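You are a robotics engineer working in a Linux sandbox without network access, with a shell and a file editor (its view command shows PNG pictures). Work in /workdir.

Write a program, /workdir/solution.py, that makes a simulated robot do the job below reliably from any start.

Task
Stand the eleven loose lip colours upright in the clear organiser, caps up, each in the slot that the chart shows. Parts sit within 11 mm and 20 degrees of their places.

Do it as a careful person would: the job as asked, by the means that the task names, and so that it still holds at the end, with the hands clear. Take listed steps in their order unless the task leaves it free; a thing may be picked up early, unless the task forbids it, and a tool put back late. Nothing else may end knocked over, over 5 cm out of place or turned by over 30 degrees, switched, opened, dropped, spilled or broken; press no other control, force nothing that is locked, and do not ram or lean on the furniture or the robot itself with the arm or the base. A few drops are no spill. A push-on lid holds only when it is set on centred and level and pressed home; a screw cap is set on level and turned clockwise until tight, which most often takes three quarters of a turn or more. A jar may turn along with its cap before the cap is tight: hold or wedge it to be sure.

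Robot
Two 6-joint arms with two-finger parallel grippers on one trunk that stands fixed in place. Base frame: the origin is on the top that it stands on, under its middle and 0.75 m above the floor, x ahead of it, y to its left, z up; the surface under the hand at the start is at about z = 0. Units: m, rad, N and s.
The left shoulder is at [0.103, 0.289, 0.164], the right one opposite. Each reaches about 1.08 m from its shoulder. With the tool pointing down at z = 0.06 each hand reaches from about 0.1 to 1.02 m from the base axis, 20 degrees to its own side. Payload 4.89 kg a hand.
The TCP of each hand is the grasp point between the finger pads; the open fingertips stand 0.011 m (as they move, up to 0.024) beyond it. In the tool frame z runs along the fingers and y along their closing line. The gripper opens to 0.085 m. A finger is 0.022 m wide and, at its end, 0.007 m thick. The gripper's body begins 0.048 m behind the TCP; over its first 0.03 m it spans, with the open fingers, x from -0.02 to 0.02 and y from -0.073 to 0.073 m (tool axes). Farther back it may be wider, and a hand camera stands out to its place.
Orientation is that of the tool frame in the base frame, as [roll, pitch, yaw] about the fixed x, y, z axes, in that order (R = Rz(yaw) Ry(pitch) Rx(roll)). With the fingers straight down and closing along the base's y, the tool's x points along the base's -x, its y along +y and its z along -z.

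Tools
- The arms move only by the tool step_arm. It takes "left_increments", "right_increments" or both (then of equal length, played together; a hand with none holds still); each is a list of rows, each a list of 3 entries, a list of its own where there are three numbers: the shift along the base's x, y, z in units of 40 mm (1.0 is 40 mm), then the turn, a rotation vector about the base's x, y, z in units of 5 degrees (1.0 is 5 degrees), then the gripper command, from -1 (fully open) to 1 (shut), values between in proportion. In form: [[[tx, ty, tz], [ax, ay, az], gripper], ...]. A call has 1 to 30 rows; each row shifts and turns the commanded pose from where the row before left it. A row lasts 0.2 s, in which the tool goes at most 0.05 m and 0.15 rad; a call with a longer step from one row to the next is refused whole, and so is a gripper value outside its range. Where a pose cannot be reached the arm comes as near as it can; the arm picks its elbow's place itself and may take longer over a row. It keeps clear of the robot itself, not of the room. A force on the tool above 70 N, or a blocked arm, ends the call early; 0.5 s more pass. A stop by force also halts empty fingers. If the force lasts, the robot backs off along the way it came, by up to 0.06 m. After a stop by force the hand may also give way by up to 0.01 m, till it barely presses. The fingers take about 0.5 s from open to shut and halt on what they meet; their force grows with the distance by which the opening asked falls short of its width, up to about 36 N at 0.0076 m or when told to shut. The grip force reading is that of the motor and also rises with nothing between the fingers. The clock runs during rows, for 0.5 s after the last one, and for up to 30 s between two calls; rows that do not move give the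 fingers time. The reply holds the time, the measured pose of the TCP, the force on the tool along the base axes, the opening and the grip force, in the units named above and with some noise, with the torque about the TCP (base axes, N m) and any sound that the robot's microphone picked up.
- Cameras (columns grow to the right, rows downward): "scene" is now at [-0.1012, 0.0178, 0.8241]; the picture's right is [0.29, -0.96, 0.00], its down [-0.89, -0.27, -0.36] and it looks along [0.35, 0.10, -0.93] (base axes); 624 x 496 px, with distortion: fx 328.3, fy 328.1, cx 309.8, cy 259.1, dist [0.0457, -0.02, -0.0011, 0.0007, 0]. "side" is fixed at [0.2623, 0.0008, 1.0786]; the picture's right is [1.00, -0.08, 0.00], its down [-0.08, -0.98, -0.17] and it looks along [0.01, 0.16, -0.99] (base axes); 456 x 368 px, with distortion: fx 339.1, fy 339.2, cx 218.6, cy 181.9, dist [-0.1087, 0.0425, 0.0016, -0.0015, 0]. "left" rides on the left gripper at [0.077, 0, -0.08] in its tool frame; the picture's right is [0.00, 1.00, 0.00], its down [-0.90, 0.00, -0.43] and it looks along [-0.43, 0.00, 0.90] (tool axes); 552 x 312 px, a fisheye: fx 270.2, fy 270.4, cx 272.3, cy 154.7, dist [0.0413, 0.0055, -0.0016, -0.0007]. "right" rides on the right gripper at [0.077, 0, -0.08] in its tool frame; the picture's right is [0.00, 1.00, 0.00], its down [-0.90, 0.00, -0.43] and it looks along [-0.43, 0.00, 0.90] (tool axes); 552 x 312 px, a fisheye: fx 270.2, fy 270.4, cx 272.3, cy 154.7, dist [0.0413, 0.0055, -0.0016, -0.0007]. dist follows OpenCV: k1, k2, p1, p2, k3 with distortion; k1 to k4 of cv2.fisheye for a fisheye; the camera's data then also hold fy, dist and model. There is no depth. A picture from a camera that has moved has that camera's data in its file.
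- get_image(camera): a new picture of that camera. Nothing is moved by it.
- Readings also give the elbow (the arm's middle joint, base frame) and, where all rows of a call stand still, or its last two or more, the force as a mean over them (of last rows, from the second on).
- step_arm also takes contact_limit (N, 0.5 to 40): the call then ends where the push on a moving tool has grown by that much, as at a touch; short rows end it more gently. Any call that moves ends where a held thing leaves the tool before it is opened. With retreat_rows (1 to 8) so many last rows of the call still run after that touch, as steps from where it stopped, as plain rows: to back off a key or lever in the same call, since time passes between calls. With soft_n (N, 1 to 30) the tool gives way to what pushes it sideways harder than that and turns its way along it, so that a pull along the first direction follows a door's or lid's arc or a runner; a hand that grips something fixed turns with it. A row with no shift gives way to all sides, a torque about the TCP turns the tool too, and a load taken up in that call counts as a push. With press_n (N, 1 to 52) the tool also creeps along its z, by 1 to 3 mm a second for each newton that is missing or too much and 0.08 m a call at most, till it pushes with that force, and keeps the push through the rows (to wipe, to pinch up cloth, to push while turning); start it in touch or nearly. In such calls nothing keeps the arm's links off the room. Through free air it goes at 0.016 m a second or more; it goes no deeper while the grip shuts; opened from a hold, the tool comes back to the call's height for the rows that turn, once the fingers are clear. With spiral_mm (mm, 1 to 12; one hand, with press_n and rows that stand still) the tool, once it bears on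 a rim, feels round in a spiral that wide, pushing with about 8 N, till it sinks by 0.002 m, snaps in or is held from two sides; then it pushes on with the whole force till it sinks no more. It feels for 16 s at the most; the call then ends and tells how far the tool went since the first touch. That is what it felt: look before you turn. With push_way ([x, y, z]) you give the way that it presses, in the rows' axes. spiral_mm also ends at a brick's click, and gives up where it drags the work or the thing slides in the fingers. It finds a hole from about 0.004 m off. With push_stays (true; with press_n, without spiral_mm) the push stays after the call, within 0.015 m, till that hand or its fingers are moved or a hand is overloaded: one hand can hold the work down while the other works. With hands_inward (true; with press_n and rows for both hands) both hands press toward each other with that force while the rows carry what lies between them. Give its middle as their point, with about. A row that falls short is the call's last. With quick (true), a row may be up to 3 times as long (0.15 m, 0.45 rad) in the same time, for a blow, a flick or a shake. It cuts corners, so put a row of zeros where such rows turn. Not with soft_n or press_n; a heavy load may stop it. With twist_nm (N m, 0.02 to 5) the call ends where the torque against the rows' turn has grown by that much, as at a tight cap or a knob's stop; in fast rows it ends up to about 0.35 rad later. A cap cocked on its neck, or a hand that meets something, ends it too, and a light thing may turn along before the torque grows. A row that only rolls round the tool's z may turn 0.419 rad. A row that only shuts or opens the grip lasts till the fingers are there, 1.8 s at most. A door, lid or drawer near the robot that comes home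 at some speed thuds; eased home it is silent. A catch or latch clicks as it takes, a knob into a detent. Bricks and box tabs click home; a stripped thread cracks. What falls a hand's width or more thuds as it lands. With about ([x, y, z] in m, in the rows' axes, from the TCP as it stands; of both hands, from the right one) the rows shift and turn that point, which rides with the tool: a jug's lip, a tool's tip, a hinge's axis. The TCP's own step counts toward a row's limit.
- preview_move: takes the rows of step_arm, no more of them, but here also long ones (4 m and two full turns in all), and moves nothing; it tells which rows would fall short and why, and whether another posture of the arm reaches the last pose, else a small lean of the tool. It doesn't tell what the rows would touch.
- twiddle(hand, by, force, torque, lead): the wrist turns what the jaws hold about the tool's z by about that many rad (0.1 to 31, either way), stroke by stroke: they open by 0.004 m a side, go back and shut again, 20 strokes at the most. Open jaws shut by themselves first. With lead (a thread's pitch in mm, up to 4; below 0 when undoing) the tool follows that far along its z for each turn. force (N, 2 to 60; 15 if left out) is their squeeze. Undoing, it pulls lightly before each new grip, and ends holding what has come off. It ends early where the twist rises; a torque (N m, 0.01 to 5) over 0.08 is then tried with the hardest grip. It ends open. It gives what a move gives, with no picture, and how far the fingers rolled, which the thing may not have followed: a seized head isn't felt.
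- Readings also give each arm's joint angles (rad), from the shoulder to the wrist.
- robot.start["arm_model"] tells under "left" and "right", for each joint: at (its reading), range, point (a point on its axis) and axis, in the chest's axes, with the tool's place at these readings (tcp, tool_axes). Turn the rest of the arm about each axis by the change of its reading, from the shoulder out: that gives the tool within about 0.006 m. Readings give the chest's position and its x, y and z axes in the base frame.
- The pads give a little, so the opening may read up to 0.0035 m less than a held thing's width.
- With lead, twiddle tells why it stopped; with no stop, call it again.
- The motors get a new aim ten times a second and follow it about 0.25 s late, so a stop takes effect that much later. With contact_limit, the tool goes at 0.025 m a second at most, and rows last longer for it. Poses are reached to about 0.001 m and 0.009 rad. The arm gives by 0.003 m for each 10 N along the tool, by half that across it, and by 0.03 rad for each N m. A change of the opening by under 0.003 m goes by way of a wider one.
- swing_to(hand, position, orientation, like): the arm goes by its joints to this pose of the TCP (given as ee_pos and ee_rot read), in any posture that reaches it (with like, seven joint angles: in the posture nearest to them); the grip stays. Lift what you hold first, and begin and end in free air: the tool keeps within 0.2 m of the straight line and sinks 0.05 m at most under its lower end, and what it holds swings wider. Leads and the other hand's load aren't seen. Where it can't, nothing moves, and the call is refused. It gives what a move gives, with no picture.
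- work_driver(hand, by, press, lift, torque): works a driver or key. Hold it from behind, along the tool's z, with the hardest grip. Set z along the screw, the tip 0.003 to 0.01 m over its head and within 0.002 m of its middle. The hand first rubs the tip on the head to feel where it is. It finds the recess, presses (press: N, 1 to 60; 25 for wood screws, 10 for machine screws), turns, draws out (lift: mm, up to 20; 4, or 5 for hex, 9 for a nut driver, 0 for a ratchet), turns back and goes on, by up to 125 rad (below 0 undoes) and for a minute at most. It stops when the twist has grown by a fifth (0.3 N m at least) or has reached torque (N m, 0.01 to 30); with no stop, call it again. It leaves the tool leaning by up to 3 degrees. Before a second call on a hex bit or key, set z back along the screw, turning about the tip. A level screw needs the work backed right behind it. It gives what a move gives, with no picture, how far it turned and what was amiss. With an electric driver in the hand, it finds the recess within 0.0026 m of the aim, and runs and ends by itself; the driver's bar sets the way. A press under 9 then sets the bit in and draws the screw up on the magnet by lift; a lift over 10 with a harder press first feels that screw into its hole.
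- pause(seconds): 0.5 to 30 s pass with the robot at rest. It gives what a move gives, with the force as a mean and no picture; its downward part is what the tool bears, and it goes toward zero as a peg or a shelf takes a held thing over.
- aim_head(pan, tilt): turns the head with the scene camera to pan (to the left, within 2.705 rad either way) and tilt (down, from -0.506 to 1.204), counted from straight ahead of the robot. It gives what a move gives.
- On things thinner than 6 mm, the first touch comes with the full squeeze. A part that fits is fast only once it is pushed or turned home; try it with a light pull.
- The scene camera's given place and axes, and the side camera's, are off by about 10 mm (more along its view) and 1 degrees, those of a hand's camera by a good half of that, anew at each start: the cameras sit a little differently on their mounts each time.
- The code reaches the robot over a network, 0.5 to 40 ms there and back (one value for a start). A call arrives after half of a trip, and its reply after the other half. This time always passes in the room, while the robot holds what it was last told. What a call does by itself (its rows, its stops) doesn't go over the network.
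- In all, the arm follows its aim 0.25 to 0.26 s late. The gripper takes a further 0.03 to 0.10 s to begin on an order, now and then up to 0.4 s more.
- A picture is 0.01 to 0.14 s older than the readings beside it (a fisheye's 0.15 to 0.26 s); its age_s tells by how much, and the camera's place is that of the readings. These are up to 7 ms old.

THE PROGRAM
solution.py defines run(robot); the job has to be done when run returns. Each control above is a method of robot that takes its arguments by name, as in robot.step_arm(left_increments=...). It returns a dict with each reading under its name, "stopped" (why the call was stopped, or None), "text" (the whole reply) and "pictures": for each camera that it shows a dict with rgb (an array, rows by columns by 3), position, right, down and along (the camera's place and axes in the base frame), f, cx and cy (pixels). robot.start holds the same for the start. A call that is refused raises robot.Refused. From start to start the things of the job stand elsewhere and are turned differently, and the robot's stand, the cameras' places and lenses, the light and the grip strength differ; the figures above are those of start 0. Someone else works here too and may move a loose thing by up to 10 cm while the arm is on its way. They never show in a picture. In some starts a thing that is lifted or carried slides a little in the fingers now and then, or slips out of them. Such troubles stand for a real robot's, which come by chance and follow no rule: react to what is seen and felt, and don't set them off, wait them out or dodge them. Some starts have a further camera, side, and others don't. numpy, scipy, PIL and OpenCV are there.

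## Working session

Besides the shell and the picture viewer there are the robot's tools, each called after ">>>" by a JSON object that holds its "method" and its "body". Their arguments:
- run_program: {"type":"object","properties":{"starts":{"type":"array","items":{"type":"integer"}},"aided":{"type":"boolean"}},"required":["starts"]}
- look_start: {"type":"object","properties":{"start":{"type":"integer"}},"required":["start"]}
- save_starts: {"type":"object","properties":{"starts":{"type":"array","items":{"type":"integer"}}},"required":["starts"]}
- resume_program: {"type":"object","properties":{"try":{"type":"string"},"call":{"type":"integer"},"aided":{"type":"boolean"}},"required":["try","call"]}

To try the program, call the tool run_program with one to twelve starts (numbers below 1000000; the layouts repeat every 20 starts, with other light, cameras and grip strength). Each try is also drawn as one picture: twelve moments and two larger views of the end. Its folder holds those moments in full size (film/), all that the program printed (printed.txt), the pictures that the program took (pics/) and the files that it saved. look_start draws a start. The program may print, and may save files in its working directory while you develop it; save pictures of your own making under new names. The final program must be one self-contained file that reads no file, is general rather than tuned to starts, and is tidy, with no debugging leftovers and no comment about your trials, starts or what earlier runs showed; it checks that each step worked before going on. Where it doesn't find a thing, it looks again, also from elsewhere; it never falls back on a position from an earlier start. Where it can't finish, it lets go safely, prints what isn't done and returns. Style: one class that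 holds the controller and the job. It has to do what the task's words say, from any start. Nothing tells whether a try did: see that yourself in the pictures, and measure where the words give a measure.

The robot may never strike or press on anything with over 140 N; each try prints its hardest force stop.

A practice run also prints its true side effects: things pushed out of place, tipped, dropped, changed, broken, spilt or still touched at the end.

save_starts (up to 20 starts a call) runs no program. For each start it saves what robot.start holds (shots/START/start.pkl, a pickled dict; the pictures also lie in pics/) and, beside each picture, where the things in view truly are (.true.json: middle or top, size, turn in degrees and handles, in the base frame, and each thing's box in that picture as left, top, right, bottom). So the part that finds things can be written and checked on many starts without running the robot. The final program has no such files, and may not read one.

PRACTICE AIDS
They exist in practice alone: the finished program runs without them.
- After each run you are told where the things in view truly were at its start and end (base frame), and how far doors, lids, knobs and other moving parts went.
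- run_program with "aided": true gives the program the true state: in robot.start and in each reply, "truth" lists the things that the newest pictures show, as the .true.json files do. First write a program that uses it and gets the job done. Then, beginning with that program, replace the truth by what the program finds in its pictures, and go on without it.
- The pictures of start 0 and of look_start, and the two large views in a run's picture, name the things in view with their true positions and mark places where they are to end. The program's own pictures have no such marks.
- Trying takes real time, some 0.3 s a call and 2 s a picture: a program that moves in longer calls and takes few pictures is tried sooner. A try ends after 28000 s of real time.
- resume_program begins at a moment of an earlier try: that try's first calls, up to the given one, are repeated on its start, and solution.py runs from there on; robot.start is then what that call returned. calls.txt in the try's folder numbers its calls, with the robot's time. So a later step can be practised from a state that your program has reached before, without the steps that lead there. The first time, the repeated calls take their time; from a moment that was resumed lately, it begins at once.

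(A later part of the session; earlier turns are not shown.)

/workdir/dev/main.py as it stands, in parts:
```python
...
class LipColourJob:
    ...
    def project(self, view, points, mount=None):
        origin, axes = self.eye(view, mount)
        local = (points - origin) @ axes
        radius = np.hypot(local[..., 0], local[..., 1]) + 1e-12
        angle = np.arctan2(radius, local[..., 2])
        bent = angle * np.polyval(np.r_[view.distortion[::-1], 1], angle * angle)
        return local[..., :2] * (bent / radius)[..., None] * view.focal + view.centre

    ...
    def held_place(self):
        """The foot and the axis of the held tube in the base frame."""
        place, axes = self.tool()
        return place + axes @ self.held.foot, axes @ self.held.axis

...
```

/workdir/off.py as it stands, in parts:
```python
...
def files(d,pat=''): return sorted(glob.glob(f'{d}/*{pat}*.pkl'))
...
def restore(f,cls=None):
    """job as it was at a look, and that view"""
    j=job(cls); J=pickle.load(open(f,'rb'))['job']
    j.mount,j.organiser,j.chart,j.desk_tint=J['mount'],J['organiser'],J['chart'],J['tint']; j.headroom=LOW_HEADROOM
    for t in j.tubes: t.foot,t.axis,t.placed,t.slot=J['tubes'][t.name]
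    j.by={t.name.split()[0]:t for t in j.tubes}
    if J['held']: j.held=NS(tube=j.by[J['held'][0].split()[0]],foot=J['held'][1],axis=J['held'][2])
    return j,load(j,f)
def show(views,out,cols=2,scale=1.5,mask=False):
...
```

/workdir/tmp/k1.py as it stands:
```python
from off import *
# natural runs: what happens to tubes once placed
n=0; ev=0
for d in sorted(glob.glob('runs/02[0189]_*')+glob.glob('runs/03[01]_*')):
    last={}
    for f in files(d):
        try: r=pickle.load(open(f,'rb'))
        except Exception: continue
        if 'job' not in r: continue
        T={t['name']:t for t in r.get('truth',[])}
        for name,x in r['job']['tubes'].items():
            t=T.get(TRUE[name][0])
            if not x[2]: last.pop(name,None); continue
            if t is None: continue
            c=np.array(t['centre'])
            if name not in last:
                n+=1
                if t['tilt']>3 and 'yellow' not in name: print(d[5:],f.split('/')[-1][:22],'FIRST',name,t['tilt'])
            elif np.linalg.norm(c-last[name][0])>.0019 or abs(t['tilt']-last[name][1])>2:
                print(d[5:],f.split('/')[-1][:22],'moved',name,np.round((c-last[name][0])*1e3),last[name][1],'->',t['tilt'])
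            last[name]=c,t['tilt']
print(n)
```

>>> {"method": "run_program", "body": {"starts": [149,152,122,114,125,154,47,58], "aided": true}}

```text
start 149: the program ran to its end; ended at 898 s after 709 calls; force stops 0; side effects: none; picture: runs/037_start149/film.png
truly, at the start (base frame, m): slim nude lip gloss middle [0.237, -0.17, 0.007], turned -92.0 degrees; coral lip gloss middle [0.228, -0.266, 0.007], turned -79.0 degrees; spare mauve lip gloss middle [0.226, 0.036, 0.008], turned -93.0 degrees; rose lip gloss middle [0.232, 0.111, 0.007], turned -90.0 degrees; grey lip gloss middle [0.249, -0.024, 0.008], turned -98.0 degrees; lilac lip gloss middle [0.248, -0.326, 0.008], turned -88.0 degrees; black lipstick middle [0.27, -0.068, 0.014], turned 134.0 degrees; blush pink lip gloss middle [0.287, -0.217, 0.009], turned -79.0 degrees; yellow lip gloss middle [0.22, 0.164, 0.011], turned -91.0 degrees; spare cherry lip gloss middle [0.259, -0.13, 0.008], turned -101.0 degrees; red and white lipstick middle [0.326, 0.151, 0.015], turned 48.0 degrees; pink rosette lip gloss wand middle [0.427, -0.174, 0.102], turned -90.0 degrees; brick-red lip gloss wand middle [0.428, -0.23, 0.095], turned -90.0 degrees; dark teal lip gloss wand middle [0.427, -0.147, 0.103], turned -90.0 degrees; lilac highlighter pen cap middle [0.57, 0.215, 0.123], turned -58.0 degrees; white and lime pen button middle [0.614, 0.263, 0.166], slid to -0.0 (shut 0.0, open 0.005)
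truly, at the end (base frame, m): slim nude lip gloss middle [0.373, -0.1, 0.05], turned -103.0 degrees; coral lip gloss middle [0.37, -0.132, 0.043], turned 57.0 degrees; spare mauve lip gloss middle [0.375, -0.153, 0.045], turned 57.0 degrees; rose lip gloss middle [0.366, -0.178, 0.041], turned -25.0 degrees; grey lip gloss middle [0.374, -0.206, 0.031], turned 126.0 degrees; lilac lip gloss middle [0.376, -0.229, 0.044], turned 130.0 degrees; black lipstick middle [0.348, -0.101, 0.017], turned 144.0 degrees; blush pink lip gloss middle [0.35, -0.126, 0.033], turned 130.0 degrees; yellow lip gloss middle [0.351, -0.154, 0.032], turned 137.0 degrees; spare cherry lip gloss middle [0.348, -0.207, 0.04], turned 72.0 degrees; red and white lipstick middle [0.351, -0.23, 0.018], turned 13.0 degrees; slim nude lip gloss wand middle [0.373, -0.1, 0.079], turned -103.0 degrees; beige square lip gloss wand middle [0.427, -0.101, 0.103], turned -90.0 degrees; plum lip gloss wand middle [0.427, -0.123, 0.103], turned -90.0 degrees; square dusty pink lip gloss wand middle [0.401, -0.101, 0.079], turned -90.0 degrees; dark teal lip gloss wand middle [0.428, -0.147, 0.103], turned -90.0 degrees
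truly, parts that move: white and lime pen button slides from 0 (shut) to 5 (open) mm: -0 at the start, -0 to -0 on the way, -0 at the end; grey-blue click pen button slides from 0 (shut) to 5 (open) mm: -0 at the start, -0 to -0 on the way, -0 at the end
All eleven stand in their slots.
troubles 1 clock 898.5 real 1293

start 152: the program ran to its end; ended at 989 s after 783 calls; force stops 0; side effects: none; picture: runs/037_start152/film.png
truly, at the start (base frame, m): slim nude lip gloss middle [0.269, -0.112, 0.007], turned -90.0 degrees; coral lip gloss middle [0.24, -0.209, 0.007], turned -94.0 degrees; spare mauve lip gloss middle [0.254, 0.072, 0.008], turned -92.0 degrees; rose lip gloss middle [0.242, 0.154, 0.007], turned -99.0 degrees; grey lip gloss middle [0.285, 0.024, 0.008], turned -100.0 degrees; lilac lip gloss middle [0.238, -0.252, 0.008], turned -78.0 degrees; black lipstick middle [0.281, -0.024, 0.014], turned -29.0 degrees; blush pink lip gloss middle [0.245, -0.148, 0.009], turned -90.0 degrees; yellow lip gloss middle [0.222, 0.224, 0.011], turned -76.0 degrees; spare cherry lip gloss middle [0.255, -0.071, 0.008], turned -85.0 degrees; red and white lipstick middle [0.315, 0.201, 0.015], turned 179.0 degrees; grey-blue click pen button middle [0.598, 0.327, 0.168], slid to -0.0 (shut 0.0, open 0.005); white and lime pen button middle [0.614, 0.313, 0.166], slid to -0.0 (shut 0.0, open 0.005); mint pen cap middle [0.566, 0.321, 0.13], turned -59.0 degrees; gold pen cap middle [0.618, 0.296, 0.148], turned -59.0 degrees; short black pen cap middle [0.581, 0.325, 0.123], turned -58.0 degrees
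truly, at the end (base frame, m): slim nude lip gloss middle [0.357, 0.06, 0.007], turned 0.0 degrees; coral lip gloss middle [0.374, -0.076, 0.042], turned 57.0 degrees; spare mauve lip gloss middle [0.375, -0.102, 0.045], turned 56.0 degrees; rose lip gloss middle [0.376, -0.127, 0.043], turned 100.0 degrees; grey lip gloss middle [0.377, -0.155, 0.03], turned 126.0 degrees; lilac lip gloss middle [0.378, -0.18, 0.044], turned 130.0 degrees; black lipstick middle [0.347, -0.05, 0.017], turned -33.0 degrees; blush pink lip gloss middle [0.339, -0.075, 0.034], turned 132.0 degrees; yellow lip gloss middle [0.348, -0.101, 0.032], turned 135.0 degrees; spare cherry lip gloss middle [0.349, -0.154, 0.04], turned 74.0 degrees; red and white lipstick middle [0.35, -0.181, 0.018], turned 129.0 degrees; beige square lip gloss wand middle [0.427, -0.05, 0.103], turned -90.0 degrees; plum lip gloss wand middle [0.427, -0.072, 0.103], turned -90.0 degrees; square dusty pink lip gloss wand middle [0.401, -0.051, 0.079], turned -90.0 degrees; dark teal lip gloss wand middle [0.427, -0.097, 0.103], turned -90.0 degrees; coral lip gloss wand middle [0.374, -0.076, 0.067], turned 57.0 degrees
truly, parts that move: grey-blue click pen button slides from 0 (shut) to 5 (open) mm: -0 at the start, -0 to -0 on the way, -0 at the end; white and lime pen button slides from 0 (shut) to 5 (open) mm: -0 at the start, -0 to -0 on the way, -0 at the end
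Trouble: the fingers have no room at the pale pink gloss
troubles 4 clock 988.9 real 1531

start 122: the program ran to its end; ended at 1033 s after 780 calls; force stops 0; side effects: none; picture: runs/037_start122/film.png
truly, at the start (base frame, m): slim nude lip gloss middle [0.262, -0.115, 0.007], turned -87.0 degrees; coral lip gloss middle [0.255, -0.215, 0.007], turned -90.0 degrees; spare mauve lip gloss middle [0.24, 0.082, 0.008], turned -96.0 degrees; rose lip gloss middle [0.228, 0.172, 0.007], turned -92.0 degrees; grey lip gloss middle [0.284, 0.026, 0.008], turned -102.0 degrees; lilac lip gloss middle [0.251, -0.26, 0.008], turned -97.0 degrees; black lipstick middle [0.241, -0.024, 0.014], turned 109.0 degrees; blush pink lip gloss middle [0.272, -0.157, 0.009], turned -97.0 degrees; yellow lip gloss middle [0.222, 0.224, 0.011], turned -92.0 degrees; spare cherry lip gloss middle [0.261, -0.079, 0.008], turned -96.0 degrees; red and white lipstick middle [0.318, 0.208, 0.015], turned 109.0 degrees; grey-blue click pen button middle [0.598, 0.326, 0.168], slid to -0.0 (shut 0.0, open 0.005); white and lime pen button middle [0.614, 0.313, 0.166], slid to -0.0 (shut 0.0, open 0.005); gold pen cap middle [0.618, 0.296, 0.148], turned -59.0 degrees; black gel pen cap middle [0.615, 0.28, 0.138], turned -59.0 degrees; mint pen cap middle [0.566, 0.321, 0.13], turned -59.0 degrees
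truly, at the end (base frame, m): slim nude lip gloss middle [0.384, 0.059, 0.007], turned -1.0 degrees; coral lip gloss middle [0.368, -0.07, 0.042], turned 53.0 degrees; spare mauve lip gloss middle [0.375, -0.103, 0.045], turned 54.0 degrees; rose lip gloss middle [0.381, -0.126, 0.043], turned 90.0 degrees; grey lip gloss middle [0.376, -0.154, 0.03], turned 124.0 degrees; lilac lip gloss middle [0.377, -0.179, 0.044], turned 130.0 degrees; black lipstick middle [0.347, -0.05, 0.017], turned 119.0 degrees; blush pink lip gloss middle [0.34, -0.069, 0.033], turned 128.0 degrees; yellow lip gloss middle [0.35, -0.102, 0.032], turned 134.0 degrees; spare cherry lip gloss middle [0.356, -0.145, 0.039], turned 78.0 degrees; red and white lipstick middle [0.35, -0.18, 0.018], turned 59.0 degrees; beige square lip gloss wand middle [0.427, -0.05, 0.103], turned -90.0 degrees; plum lip gloss wand middle [0.427, -0.072, 0.103], turned -90.0 degrees; coral lip gloss wand middle [0.361, -0.064, 0.065], turned 53.0 degrees; square dusty pink lip gloss wand middle [0.401, -0.051, 0.079], turned -90.0 degrees; dark teal lip gloss wand middle [0.427, -0.097, 0.103], turned -90.0 degrees
truly, parts that move: grey-blue click pen button slides from 0 (shut) to 5 (open) mm: -0 at the start, -0 to -0 on the way, -0 at the end; white and lime pen button slides from 0 (shut) to 5 (open) mm: -0 at the start, -0 to -0 on the way, -0 at the end
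Trouble: the fingers have no room at the coral gloss
troubles 4 clock 1033.4 real 1496

start 114: the program ran to its end; ended at 1079 s after 848 calls; force stops 0; side effects: none; picture: runs/037_start114/film.png
truly, at the start (base frame, m): slim nude lip gloss middle [0.19, -0.171, 0.007], turned -93.0 degrees; coral lip gloss middle [0.22, -0.251, 0.007], turned -89.0 degrees; spare mauve lip gloss middle [0.182, 0.037, 0.008], turned -84.0 degrees; rose lip gloss middle [0.181, 0.11, 0.007], turned -88.0 degrees; grey lip gloss middle [0.219, -0.008, 0.008], turned -82.0 degrees; lilac lip gloss middle [0.173, -0.322, 0.008], turned -107.0 degrees; black lipstick middle [0.258, -0.053, 0.014], turned 77.0 degrees; blush pink lip gloss middle [0.178, -0.209, 0.009], turned -95.0 degrees; yellow lip gloss middle [0.171, 0.182, 0.011], turned -84.0 degrees; spare cherry lip gloss middle [0.218, -0.116, 0.008], turned -88.0 degrees; red and white lipstick middle [0.27, 0.097, 0.015], turned -16.0 degrees; brick-red lip gloss wand middle [0.378, -0.23, 0.095], turned -90.0 degrees; pink rosette lip gloss wand middle [0.377, -0.174, 0.102], turned -90.0 degrees; dove-topped lip gloss wand middle [0.378, -0.204, 0.093], turned -90.0 degrees; dark teal lip gloss wand middle [0.377, -0.147, 0.103], turned -90.0 degrees; plum lip gloss wand middle [0.377, -0.122, 0.103], turned -90.0 degrees
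truly, at the end (base frame, m): slim nude lip gloss middle [0.324, -0.099, 0.05], turned 74.0 degrees; coral lip gloss middle [0.324, -0.126, 0.042], turned 54.0 degrees; spare mauve lip gloss middle [0.317, -0.157, 0.044], turned 50.0 degrees; rose lip gloss middle [0.33, -0.172, 0.041], turned 99.0 degrees; grey lip gloss middle [0.328, -0.206, 0.03], turned 125.0 degrees; lilac lip gloss middle [0.327, -0.229, 0.044], turned 130.0 degrees; black lipstick middle [0.298, -0.1, 0.017], turned 82.0 degrees; blush pink lip gloss middle [0.29, -0.126, 0.033], turned 132.0 degrees; yellow lip gloss middle [0.298, -0.151, 0.032], turned 135.0 degrees; spare cherry lip gloss middle [0.305, -0.195, 0.038], turned 83.0 degrees; red and white lipstick middle [0.299, -0.231, 0.018], turned -36.0 degrees; slim nude lip gloss wand middle [0.324, -0.099, 0.079], turned 74.0 degrees; beige square lip gloss wand middle [0.377, -0.1, 0.103], turned -90.0 degrees; plum lip gloss wand middle [0.377, -0.122, 0.103], turned -90.0 degrees; square dusty pink lip gloss wand middle [0.351, -0.101, 0.079], turned -90.0 degrees; dark teal lip gloss wand middle [0.378, -0.147, 0.103], turned -90.0 degrees
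truly, parts that move: white and lime pen button slides from 0 (shut) to 5 (open) mm: -0 at the start, -0 to -0 on the way, -0 at the end; grey-blue click pen button slides from 0 (shut) to 5 (open) mm: -0 at the start, -0 to -0 on the way, -0 at the end
Trouble: the rose gloss was not found
troubles 4 clock 1078.9 real 1596

start 125: the program ran to its end; ended at 1000 s after 776 calls; force stops 0; side effects: none; picture: runs/037_start125/film.png
truly, at the start (base frame, m): slim nude lip gloss middle [0.274, -0.166, 0.007], turned -107.0 degrees; coral lip gloss middle [0.266, -0.256, 0.007], turned -75.0 degrees; spare mauve lip gloss middle [0.251, 0.034, 0.008], turned -85.0 degrees; rose lip gloss middle [0.246, 0.109, 0.007], turned -112.0 degrees; grey lip gloss middle [0.233, -0.032, 0.008], turned -106.0 degrees; lilac lip gloss middle [0.258, -0.313, 0.008], turned -91.0 degrees; black lipstick middle [0.302, -0.057, 0.014], turned 52.0 degrees; blush pink lip gloss middle [0.28, -0.215, 0.009], turned -89.0 degrees; yellow lip gloss middle [0.216, 0.186, 0.011], turned -83.0 degrees; spare cherry lip gloss middle [0.26, -0.114, 0.008], turned -92.0 degrees; red and white lipstick middle [0.349, 0.171, 0.015], turned -46.0 degrees; brick-red lip gloss wand middle [0.428, -0.23, 0.095], turned -90.0 degrees; pink rosette lip gloss wand middle [0.427, -0.174, 0.102], turned -90.0 degrees; dark teal lip gloss wand middle [0.427, -0.147, 0.103], turned -90.0 degrees; dove-topped lip gloss wand middle [0.428, -0.204, 0.093], turned -90.0 degrees; plum lip gloss wand middle [0.427, -0.122, 0.103], turned -90.0 degrees
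truly, at the end (base frame, m): slim nude lip gloss middle [0.388, 0.006, 0.007], turned 0.0 degrees; coral lip gloss middle [0.368, -0.132, 0.042], turned 56.0 degrees; spare mauve lip gloss middle [0.374, -0.152, 0.045], turned 55.0 degrees; rose lip gloss middle [0.367, -0.173, 0.043], turned 71.0 degrees; grey lip gloss middle [0.373, -0.202, 0.031], turned 124.0 degrees; lilac lip gloss middle [0.377, -0.23, 0.044], turned 130.0 degrees; black lipstick middle [0.348, -0.099, 0.017], turned 47.0 degrees; blush pink lip gloss middle [0.339, -0.133, 0.033], turned 139.0 degrees; yellow lip gloss middle [0.347, -0.154, 0.032], turned 135.0 degrees; spare cherry lip gloss middle [0.35, -0.205, 0.04], turned 76.0 degrees; red and white lipstick middle [0.349, -0.231, 0.018], turned -81.0 degrees; beige square lip gloss wand middle [0.426, -0.1, 0.103], turned -90.0 degrees; plum lip gloss wand middle [0.426, -0.122, 0.103], turned -90.0 degrees; square dusty pink lip gloss wand middle [0.4, -0.101, 0.079], turned -90.0 degrees; dark teal lip gloss wand middle [0.427, -0.147, 0.103], turned -90.0 degrees; square mauve-pink lip gloss wand middle [0.4, -0.126, 0.078], turned -90.0 degrees
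truly, parts that move: white and lime pen button slides from 0 (shut) to 5 (open) mm: -0 at the start, -0 to -0 on the way, -0 at the end
Trouble: the fingers have no room at the pale pink gloss
troubles 4 clock 1000.4 real 1442

start 154: the program ran to its end; ended at 1177 s after 947 calls; force stops 0; side effects: none; picture: runs/037_start154/film.png
truly, at the start (base frame, m): slim nude lip gloss middle [0.19, -0.171, 0.007], turned -93.0 degrees; coral lip gloss middle [0.22, -0.251, 0.007], turned -89.0 degrees; spare mauve lip gloss middle [0.182, 0.037, 0.008], turned -84.0 degrees; rose lip gloss middle [0.181, 0.11, 0.007], turned -88.0 degrees; grey lip gloss middle [0.219, -0.008, 0.008], turned -82.0 degrees; lilac lip gloss middle [0.173, -0.322, 0.008], turned -107.0 degrees; black lipstick middle [0.258, -0.053, 0.014], turned 77.0 degrees; blush pink lip gloss middle [0.178, -0.209, 0.009], turned -95.0 degrees; yellow lip gloss middle [0.171, 0.182, 0.011], turned -84.0 degrees; spare cherry lip gloss middle [0.218, -0.116, 0.008], turned -88.0 degrees; red and white lipstick middle [0.27, 0.097, 0.015], turned -16.0 degrees; pink rosette lip gloss wand middle [0.377, -0.174, 0.102], turned -90.0 degrees; dark teal lip gloss wand middle [0.377, -0.147, 0.103], turned -90.0 degrees; plum lip gloss wand middle [0.377, -0.122, 0.103], turned -90.0 degrees; grey-blue click pen button middle [0.548, 0.277, 0.168], slid to -0.0 (shut 0.0, open 0.005); white and lime pen button middle [0.564, 0.263, 0.166], slid to -0.0 (shut 0.0, open 0.005)
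truly, at the end (base frame, m): slim nude lip gloss middle [0.328, -0.091, 0.048], turned 173.0 degrees; coral lip gloss middle [0.323, -0.124, 0.042], turned 53.0 degrees; spare mauve lip gloss middle [0.312, -0.159, 0.042], turned 100.0 degrees; rose lip gloss middle [0.326, -0.183, 0.042], turned 77.0 degrees; grey lip gloss middle [0.323, -0.205, 0.03], turned 123.0 degrees; lilac lip gloss middle [0.323, -0.227, 0.044], turned 130.0 degrees; black lipstick middle [0.295, -0.098, 0.017], turned 82.0 degrees; blush pink lip gloss middle [0.296, -0.124, 0.033], turned 134.0 degrees; yellow lip gloss middle [0.293, -0.15, 0.032], turned 135.0 degrees; spare cherry lip gloss middle [0.297, -0.203, 0.04], turned 69.0 degrees; red and white lipstick middle [0.296, -0.23, 0.018], turned -36.0 degrees; beige square lip gloss wand middle [0.374, -0.1, 0.103], turned -91.0 degrees; plum lip gloss wand middle [0.374, -0.122, 0.103], turned -91.0 degrees; slim nude lip gloss wand middle [0.337, -0.081, 0.075], turned 173.0 degrees; square dusty pink lip gloss wand middle [0.348, -0.1, 0.079], turned -91.0 degrees; dark teal lip gloss wand middle [0.374, -0.147, 0.103], turned -91.0 degrees
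truly, parts that move: grey-blue click pen button slides from 0 (shut) to 5 (open) mm: -0 at the start, -0 to -0 on the way, -0 at the end; white and lime pen button slides from 0 (shut) to 5 (open) mm: -0 at the start, -0 to -0 on the way, -0 at the end
Trouble: the fingers have no room at the nude gloss
troubles 13 clock 1177.4 real 1907

start 47: the program ran to its end; ended at 977 s after 765 calls; force stops 0; side effects: none; picture: runs/037_start47/film.png
truly, at the start (base frame, m): slim nude lip gloss middle [0.251, -0.102, 0.007], turned -94.0 degrees; coral lip gloss middle [0.237, -0.206, 0.007], turned -94.0 degrees; spare mauve lip gloss middle [0.238, 0.093, 0.008], turned -97.0 degrees; rose lip gloss middle [0.239, 0.167, 0.007], turned -117.0 degrees; grey lip gloss middle [0.233, 0.026, 0.008], turned -80.0 degrees; lilac lip gloss middle [0.27, -0.248, 0.008], turned -89.0 degrees; black lipstick middle [0.288, -0.008, 0.014], turned 6.0 degrees; blush pink lip gloss middle [0.284, -0.162, 0.009], turned -98.0 degrees; yellow lip gloss middle [0.234, 0.233, 0.011], turned -88.0 degrees; spare cherry lip gloss middle [0.258, -0.064, 0.008], turned -87.0 degrees; red and white lipstick middle [0.414, 0.187, 0.015], turned -95.0 degrees; grey-blue click pen button middle [0.598, 0.327, 0.168], slid to -0.0 (shut 0.0, open 0.005); white and lime pen button middle [0.614, 0.313, 0.166], slid to -0.0 (shut 0.0, open 0.005); gold pen cap middle [0.618, 0.296, 0.148], turned -59.0 degrees; black gel pen cap middle [0.615, 0.28, 0.138], turned -59.0 degrees; mint pen cap middle [0.566, 0.321, 0.13], turned -59.0 degrees
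truly, at the end (base frame, m): slim nude lip gloss middle [0.351, 0.059, 0.007], turned -17.0 degrees; coral lip gloss middle [0.375, -0.076, 0.042], turned 56.0 degrees; spare mauve lip gloss middle [0.367, -0.108, 0.043], turned 49.0 degrees; rose lip gloss middle [0.375, -0.128, 0.043], turned 88.0 degrees; grey lip gloss middle [0.376, -0.156, 0.03], turned 126.0 degrees; lilac lip gloss middle [0.378, -0.181, 0.044], turned 131.0 degrees; black lipstick middle [0.389, 0.155, 0.01], turned 180.0 degrees; blush pink lip gloss middle [0.349, -0.076, 0.033], turned 74.0 degrees; yellow lip gloss middle [0.347, -0.103, 0.032], turned 135.0 degrees; spare cherry lip gloss middle [0.35, -0.156, 0.04], turned 72.0 degrees; red and white lipstick middle [0.349, -0.18, 0.018], turned -129.0 degrees; beige square lip gloss wand middle [0.427, -0.05, 0.103], turned -91.0 degrees; plum lip gloss wand middle [0.427, -0.072, 0.103], turned -90.0 degrees; square dusty pink lip gloss wand middle [0.401, -0.051, 0.079], turned -90.0 degrees; dark teal lip gloss wand middle [0.427, -0.097, 0.103], turned -90.0 degrees; coral lip gloss wand middle [0.375, -0.076, 0.067], turned 56.0 degrees
truly, parts that move: grey-blue click pen button slides from 0 (shut) to 5 (open) mm: -0 at the start, -0 to -0 on the way, -0 at the end; white and lime pen button slides from 0 (shut) to 5 (open) mm: -0 at the start, -0 to -0 on the way, -0 at the end
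All eleven stand in their slots.
troubles 1 clock 977.0 real 1468

start 58: the program ran to its end; ended at 1187 s after 942 calls; force stops 0; side effects: none; picture: runs/037_start58/film.png
truly, at the start (base frame, m): slim nude lip gloss middle [0.24, -0.118, 0.007], turned -88.0 degrees; coral lip gloss middle [0.233, -0.21, 0.007], turned -89.0 degrees; spare mauve lip gloss middle [0.237, 0.084, 0.008], turned -99.0 degrees; rose lip gloss middle [0.226, 0.171, 0.007], turned -104.0 degrees; grey lip gloss middle [0.304, 0.038, 0.008], turned -77.0 degrees; lilac lip gloss middle [0.261, -0.247, 0.008], turned -88.0 degrees; black lipstick middle [0.295, -0.024, 0.014], turned -29.0 degrees; blush pink lip gloss middle [0.241, -0.159, 0.009], turned -99.0 degrees; yellow lip gloss middle [0.23, 0.22, 0.011], turned -89.0 degrees; spare cherry lip gloss middle [0.274, -0.074, 0.008], turned -92.0 degrees; red and white lipstick middle [0.406, 0.231, 0.015], turned -122.0 degrees; grey-blue click pen button middle [0.598, 0.327, 0.168], slid to -0.0 (shut 0.0, open 0.005); white and lime pen button middle [0.614, 0.313, 0.166], slid to -0.0 (shut 0.0, open 0.005); mint pen cap middle [0.566, 0.321, 0.13], turned -59.0 degrees; gold pen cap middle [0.618, 0.296, 0.148], turned -59.0 degrees; short black pen cap middle [0.581, 0.325, 0.123], turned -58.0 degrees
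truly, at the end (base frame, m): slim nude lip gloss middle [0.362, -0.061, 0.045], turned 93.0 degrees; coral lip gloss middle [0.373, -0.076, 0.042], turned 57.0 degrees; spare mauve lip gloss middle [0.367, -0.104, 0.044], turned 55.0 degrees; rose lip gloss middle [0.368, -0.133, 0.043], turned 90.0 degrees; grey lip gloss middle [0.373, -0.155, 0.031], turned 126.0 degrees; lilac lip gloss middle [0.376, -0.18, 0.044], turned 131.0 degrees; blush pink lip gloss middle [0.34, -0.083, 0.033], turned 134.0 degrees; yellow lip gloss middle [0.346, -0.105, 0.032], turned 138.0 degrees; spare cherry lip gloss middle [0.349, -0.155, 0.04], turned 73.0 degrees; red and white lipstick middle [0.349, -0.181, 0.018], turned -172.0 degrees; beige square lip gloss wand middle [0.427, -0.05, 0.103], turned -90.0 degrees; slim nude lip gloss wand middle [0.348, -0.073, 0.068], turned 93.0 degrees; plum lip gloss wand middle [0.427, -0.072, 0.103], turned -90.0 degrees; square dusty pink lip gloss wand middle [0.401, -0.051, 0.079], turned -90.0 degrees; dark teal lip gloss wand middle [0.427, -0.097, 0.103], turned -90.0 degrees; coral lip gloss wand middle [0.373, -0.076, 0.067], turned 57.0 degrees
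truly, parts that move: grey-blue click pen button slides from 0 (shut) to 5 (open) mm: -0 at the start, -0 to -0 on the way, -0 at the end; white and lime pen button slides from 0 (shut) to 5 (open) mm: -0 at the start, -0 to -0 on the way, -0 at the end
Trouble: the mauve gloss was not found
troubles 6 clock 1187.0 real 1775
```

```bash
cd /workdir; cp dev/final_v11.py solution.py; for d in runs/037_*; do echo "== $d"; sed '/NATURAL END/q' $d/log.txt | grep -E "TROUBLE|MISSED|hold after|gripped|NATURAL|  lean|ORGANISER" | cut -c1-5,17-130; done; echo; for d in runs/037_*; do sed '/NATURAL END/q' $d/log.txt | grep -E "  hold true" | sed -E 's/.* t([0-9]+) err (.*)/t\1 \2/' | tr -d ' ' | tr '\n' ' '; echo; done
```

```text
== runs/037_start114
 105    gripped true [22, 178, 7] t90 err [-0.2, -1.3, -0.5]
 496  NATURAL END []
== runs/037_start122
  96    gripped true [49, 178, 7] t90 err [-0.5, -1.3, -0.5]
 489  NATURAL END []
== runs/037_start125
  96    gripped true [48, 178, 7] t90 err [0.1, -1.2, -0.5]
 482  NATURAL END []
== runs/037_start149
 100  TROUBLE the rose gloss left the fingers
 130    gripped true [24, 177, 7] t90 err [0.2, -0.1, -0.5]
 513    lean mauve gloss 0.032 6 true 0
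 515  NATURAL END []
== runs/037_start152
  97    gripped true [22, 179, 7] t90 err [1.0, -0.2, -0.5]
 490    lean mauve gloss 0.029 4 true 0
 492  NATURAL END []
== runs/037_start154
  96    gripped true [20, 177, 7] t90 err [0.9, -0.6, -0.5]
 169  TROUBLE the mauve gloss left the fingers
 369  ORGANISER [-0.0034  0.0014 -0.5798  0.    ]
 396  TROUBLE the cherry gloss left the fingers
 438  TROUBLE the nude gloss left the fingers
 547    lean yellow gloss 0.057 5 true 7
 547    lean rose gloss 0.067 23 true 24
 547    lean coral gloss 0.029 9 true 0
 547    lean yellow gloss 0.048 7 true 7
 571    lean yellow gloss 0.054 6 true 7
 571    lean rose gloss 0.089 24 true 24
 571    lean yellow gloss 0.052 5 true 7
 571  TROUBLE the fingers have no room at the rose gloss
 595    lean yellow gloss 0.060 7 true 7
 595    lean rose gloss 0.082 26 true 24
 595    lean yellow gloss 0.054 7 true 7
 595  TROUBLE the fingers have no room at the rose gloss
 619    lean yellow gloss 0.062 7 true 7
 619    lean rose gloss 0.095 24 true 24
 619    lean yellow gloss 0.045 6 true 7
 619  TROUBLE the fingers have no room at the rose gloss
 643    lean yellow gloss 0.054 7 true 7
 643    lean rose gloss 0.082 24 true 24
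 643    lean yellow gloss 0.045 7 true 7
 643  TROUBLE the fingers have no room at the rose gloss
 667    lean yellow gloss 0.062 7 true 7
 667    lean rose gloss 0.079 24 true 24
 667    lean coral gloss 0.027 8 true 0
 667    lean yellow gloss 0.053 7 true 7
 667  TROUBLE the fingers have no room at the rose gloss
 691    lean yellow gloss 0.058 5 true 7
 691    lean rose gloss 0.082 24 true 24
 691    lean yellow gloss 0.046 7 true 7
 691  TROUBLE the fingers have no room at the rose gloss
 715    lean yellow gloss 0.053 7 true 7
 715    lean rose gloss 0.095 23 true 24
 715    lean coral gloss 0.025 8 true 0
 715    lean yellow gloss 0.043 7 true 7
 717  NATURAL END ['rose gloss']
== runs/037_start47
  98    gripped true [51, 226, 7] t90 err [-0.1, -0.8, -0.5]
 233  TROUBLE the pale pink gloss left the fingers
 505  NATURAL END []
== runs/037_start58
  94    gripped true [50, 176, 7] t90 err [0.1, -0.4, -0.5]
 400  TROUBLE the nude gloss left the fingers
 431  TROUBLE the nude gloss left the fingers
 527  NATURAL END []

t0[0.8,0.2,-0.1] t0[0.5,-0.4,-1.2] t1[0.4,0.2,0.2] t0[-0.1,-0.1,-1.6] t0[0.0,0.4,-0.5] t1[0.5,0.1,-0.9] t1[0.6,-0.5,-1.2] t0[-0.0,-0.3,-1.5] t0[0.5,0.4,-1.4] t1[-0.5,-0.4,-0.5] t1[-0.8,-0.0,-1.6] 
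t1[-0.6,-1.3,-0.4] t1[-0.3,0.8,-1.1] t1[1.1,-0.0,0.7] t0[-0.2,0.1,-1.8] t2[1.1,0.3,-0.0] t1[0.3,-0.4,-1.9] t0[0.1,0.4,-0.8] t1[-0.1,-0.6,-0.0] t0[0.7,0.2,-1.3] t1[0.3,0.6,-1.3] t1[-0.9,0.6,-0.8] 
t0[-0.1,-0.1,0.5] t0[0.0,-0.2,-1.0] t1[0.2,-0.7,0.1] t0[-0.1,-0.3,-1.8] t1[0.5,0.9,0.2] t0[-0.6,-0.1,-1.1] t1[0.8,-0.8,-0.6] t1[-0.2,-1.1,-0.5] t0[-0.2,-0.1,-1.5] t0[-0.3,0.3,-1.0] t1[-1.0,0.1,-1.5] 
t2[-0.3,-1.0,0.3] t0[0.5,-0.2,0.3] t1[0.3,0.7,0.3] t1[0.4,0.1,-1.5] t1[0.4,0.9,-1.1] t1[-0.2,0.0,-0.5] t2[-0.9,1.1,0.3] t1[-0.5,0.3,-0.1] t2[0.9,1.3,-1.0] t0[0.2,-0.2,-0.6] t1[-0.0,-0.8,-0.7] 
t1[-0.3,-0.9,-0.7] t0[0.3,-0.8,-0.3] t1[0.3,0.8,0.1] t1[-0.1,-0.7,-1.2] t1[0.8,0.4,-2.0] t1[1.1,-0.3,-1.8] t1[0.0,-0.3,-1.0] t0[-0.4,-0.1,-0.5] t0[-0.4,-0.3,-1.1] t0[-0.4,-0.6,-0.5] t1[-1.2,-1.0,-0.8] 
t2[2.0,0.8,-0.1] t1[0.4,-1.2,-1.0] t2[1.1,1.3,-0.2] t1[1.0,-0.9,-2.2] t1[0.1,-0.8,-1.0] t2[0.9,-0.8,-0.8] t4[2.1,-2.2,0.2] t1[0.2,-1.1,-0.8] t1[0.4,-0.6,-0.7] t0[-0.3,0.2,-1.8] t1[-0.3,-0.3,-0.2] t1[-0.2,-0.5,-0.7] 
t0[1.5,-0.7,0.1] t0[0.5,-0.2,-1.4] t2[-0.0,-1.7,0.5] t1[-0.0,0.4,-1.7] t0[-0.2,-0.0,-1.5] t1[0.4,0.1,-1.3] t0[0.0,-0.2,-0.9] t1[-0.6,0.8,-1.2] t1[0.1,0.5,-1.9] t0[1.3,0.5,-1.9] t1[-0.8,-0.4,-1.2] 
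t1[-0.7,0.9,-0.5] t0[0.6,-0.1,-0.3] t1[0.9,0.3,0.1] t1[0.9,1.0,-0.7] t1[0.5,0.3,-0.6] t2[1.5,-0.8,-1.0] t1[-0.7,0.7,-0.9] t0[-0.8,-0.3,-0.2] t0[-0.3,0.5,-0.9] t1[0.4,0.8,-0.4] t1[-1.2,-0.7,-1.3] 
```

```bash
cd /workdir; d=runs/037_start154; grep -E "  placed" $d/log.txt | cut -c1-5,17-120; awk '/take yellow/{f=1} f{print} /ORGANISER/{if(f) exit}' $d/log.txt | cut -c1-230 | head -60; sed -i "s|sorted(glob.glob('runs/02\[0189\]_\*')+glob.glob('runs/03\[01\]_\*'))|sorted(glob.glob(sys.argv[1]))|" tmp/k1.py; python tmp/k1.py runs/037_start154 | head -14
```

```text
  69    placed red and white lipstick true [12, -67, 18] t0 err [1.5, 1.4, 0.0]
 110    placed rose gloss true [39, -11, 43] t0 err [-0.3, -1.9, 0.0]
 141    placed black lipstick true [10, 65, 17] t0 err [1.7, 0.2, 0.0]
 215    placed mauve gloss true [38, 15, 45] t0 err [0.3, -1.7, -0.5]
 254    placed coral gloss true [38, 40, 42] t0 err [-0.1, -0.6, 0.5]
 296    placed pale pink gloss true [11, 40, 33] t0 err [1.1, -0.9, 0.0]
 340    placed yellow gloss true [10, 14, 32] t7 err [2.4, -1.1, 0.0]
 383    placed grey gloss true [39, -38, 30] t0 err [0.2, -1.1, 0.0]
 426    placed cherry gloss true [14, -39, 40] t0 err [-0.7, -0.2, -0.5]
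 482    placed nude gloss true [38, 67, 50] t0 err [0.8, -1.4, 0.0]
 523    placed lilac gloss true [40, -63, 44] t0 err [-0.7, -2.2, 0.0]
 300  399.9  494 take yellow gloss 0
 300  399.9  494   took False [0.207, 0.186, 0.102, 5.993, -20.225] w 0.0344
 300  399.9  494 take yellow gloss 60
 305  405.1  499   took True [0.157, 0.181, 0.028, 5.878, -20.111] w 0.0215
   stop 309 [0.3117, 0.0253, 0.0279] [0.4, 0.0, 0.4] stopped in row 5 (left hand): the force on the tool changed by as much as was asked; the commanded pose now li []
 311  415.5  515   laid [0.312, 0.026, 0.058, -105.0, -19.996]
 315  423.2  522 look 40 <genexpr> [0.332, 0.103, 0.071, 74.69, -45.092]
 315  423.2  522 inspect yellow gloss (array([ 0.302, -0.018,  0.011]), array([0.27, 0.96, 0.  ])) true [21, 176, 11] t90 err [1.6, -1.4, 0.0]
 315  423.2  522 take yellow gloss 1
 320  428.0  526   took True [0.326, 0.064, 0.028, 74.69, -44.977] w 0.0215
 324  433.1  534 look 41 <genexpr> [0.247, -0.164, 0.122, 44.897, 44.805]
 324  433.1  534   hold true [-30, 15, 65] t4 err [2.1, -2.2, 0.2]
   stop 331 [0.2868, -0.1651, 0.1046] [0.0, 0.5, -0.2] stopped in row 7 (left hand): the force on the tool changed by as much as was asked; the commanded pose now li []
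   stop 332 [0.288, -0.1654, 0.1016] [0.5, -0.7, 0.4] stopped in row 3 (left hand): the force on the tool changed by as much as was asked; the commanded pose now li []
   stop 335 [0.2863, -0.1649, 0.0886] [-0.2, -0.2, 1.2] stopped in row 4 (left hand): the force on the tool changed by as much as was asked; the commanded pose now li []
   stop 336 [0.2862, -0.1655, 0.0884] [-0.3, -0.4, 0.8] stopped in row 3 (left hand): the force on the tool changed by as much as was asked; the commanded pose now li []
 336  446.9  557   lowered [0.286, -0.166, 0.088, 45.183, 45.206] foot off [-1.1 -0.4 -0.3] axis [ 0.002 -0.006  1.   ] F [-0.3, -0.4, 0.8]
 340  450.9  563 look 42 <genexpr> [0.261, -0.191, 0.123, 45.183, 45.206]
 340  450.9  563   placed yellow gloss true [10, 14, 32] t7 err [2.4, -1.1, 0.0]
 344  455.1  568 look 43 <genexpr> [0.209, -0.012, 0.109, 7.311, 0.115]
 344  455.1  568 inspect grey gloss (array([ 0.241, -0.005,  0.008]), array([-0.99, -0.14,  0.  ])) true [-68, 157, 8] t90 err [-0.0, 0.1, 0.5]
 344  455.1  568 take grey gloss 0
 344  455.1  568   took False [0.209, -0.012, 0.109, 7.311, 0.115] w 0.0282
 344  455.1  569 take grey gloss 86
 349  460.3  572   took True [0.192, -0.01, 0.025, 7.769, 0.172] w 0.0169
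   stop 353 [0.3128, 0.0241, 0.025] [-0.6, 0.2, -0.4] stopped in row 5 (left hand): the force on the tool changed by as much as was asked; the commanded pose now li []
 355  471.2  586   laid [0.313, 0.025, 0.055, -105.114, -0.115]
 360  479.8  594 look 44 <genexpr> [0.332, 0.103, 0.069, 74.576, -45.034]
 360  479.8  594 inspect grey gloss (array([ 0.301, -0.024,  0.008]), array([0.25, 0.97, 0.  ])) true [19, 163, 8] t90 err [0.3, -0.6, 0.5]
 360  479.8  594 take grey gloss 1
 365  484.4  598   took True [0.326, 0.071, 0.028, 75.492, -44.863] w 0.0166
 369  490.2  607 look 45 <genexpr> [0.268, -0.216, 0.144, 35.5, 44.977]
 369  490.2  607   hold true [-3, -39, 68] t1 err [0.2, -1.1, -0.8]
 369  490.2  607 ORGANISER [-0.0034  0.0014 -0.5798  0.    ]
037_start154 042_yellow_<genexpr>.p moved red and white lipstick [-3.  2.  0.] 0 -> 0
037_start154 042_yellow_<genexpr>.p moved black lipstick [-2.  2.  0.] 0 -> 0
037_start154 042_yellow_<genexpr>.p moved pale pink gloss [-2.  2.  0.] 0 -> 0
037_start154 042_yellow_<genexpr>.p moved rose gloss [ 0. -7. -1.] 0 -> 22
037_start154 042_yellow_<genexpr>.p moved mauve gloss [-3.  2.  0.] 0 -> 0
037_start154 042_yellow_<genexpr>.p moved coral gloss [-2.  1.  0.] 0 -> 0
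037_start154 111_rev09_<genexpr>.pk moved nude gloss [ 7.  6. -2.] 0 -> 27
037_start154 117_rev10_<genexpr>.pk moved grey gloss [-3.  1.  1.] 0 -> 14
037_start154 129_rev12_<genexpr>.pk moved yellow gloss [-4.  1.  0.] 7 -> 7
037_start154 129_rev12_<genexpr>.pk moved grey gloss [ 4. -4. -1.] 14 -> 1
037_start154 129_rev12_<genexpr>.pk moved mauve gloss [-10. -11.  -3.] 0 -> 34
11
```

```bash
cd /workdir; python - <<'EOF'
from off import *
V=[]
for f in files('runs/037_start154','yellow')[1:4]+files('runs/037_start122','yellow')[2:3]:
    j,v=restore(f); t=j.by['yellow']
    p=j.held_place() if j.held else (t.foot,t.axis)
    v.marks=[(j.project(v,p[0]+np.linspace(0,t.length,8)[:,None]*p[1]),(255,0,0))]; v.crop=(196,40,356,240); v.label=f[9:26]; V.append(v)
show(V,'tmp/k13.png',4,2.6)
EOF
for d in runs/037_*; do grep -E "  placed" $d/log.txt | head -11 | awk '{printf "%s ",$5}'; echo; done; grep "lowered" runs/037_start154/log.txt | head -11 | awk '{print $8}' | tr '\n' ' '
```

```text
red rose black mauve coral pale yellow grey cherry nude lilac 
red rose black mauve coral pale yellow grey cherry nude lilac 
red rose black mauve coral pale yellow grey cherry nude lilac 
red rose black mauve coral pale yellow grey cherry nude lilac 
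red rose black mauve coral pale yellow grey cherry nude lilac 
red rose black mauve coral pale yellow grey cherry nude lilac 
red rose black mauve coral pale yellow grey cherry nude lilac 
red rose black mauve coral pale yellow grey cherry nude lilac 
-19.973, -0.32, -25.13, -35.214, -35.328, 44.897, 45.183, 34.583, -20.03, -15.217, 39.74, 
```

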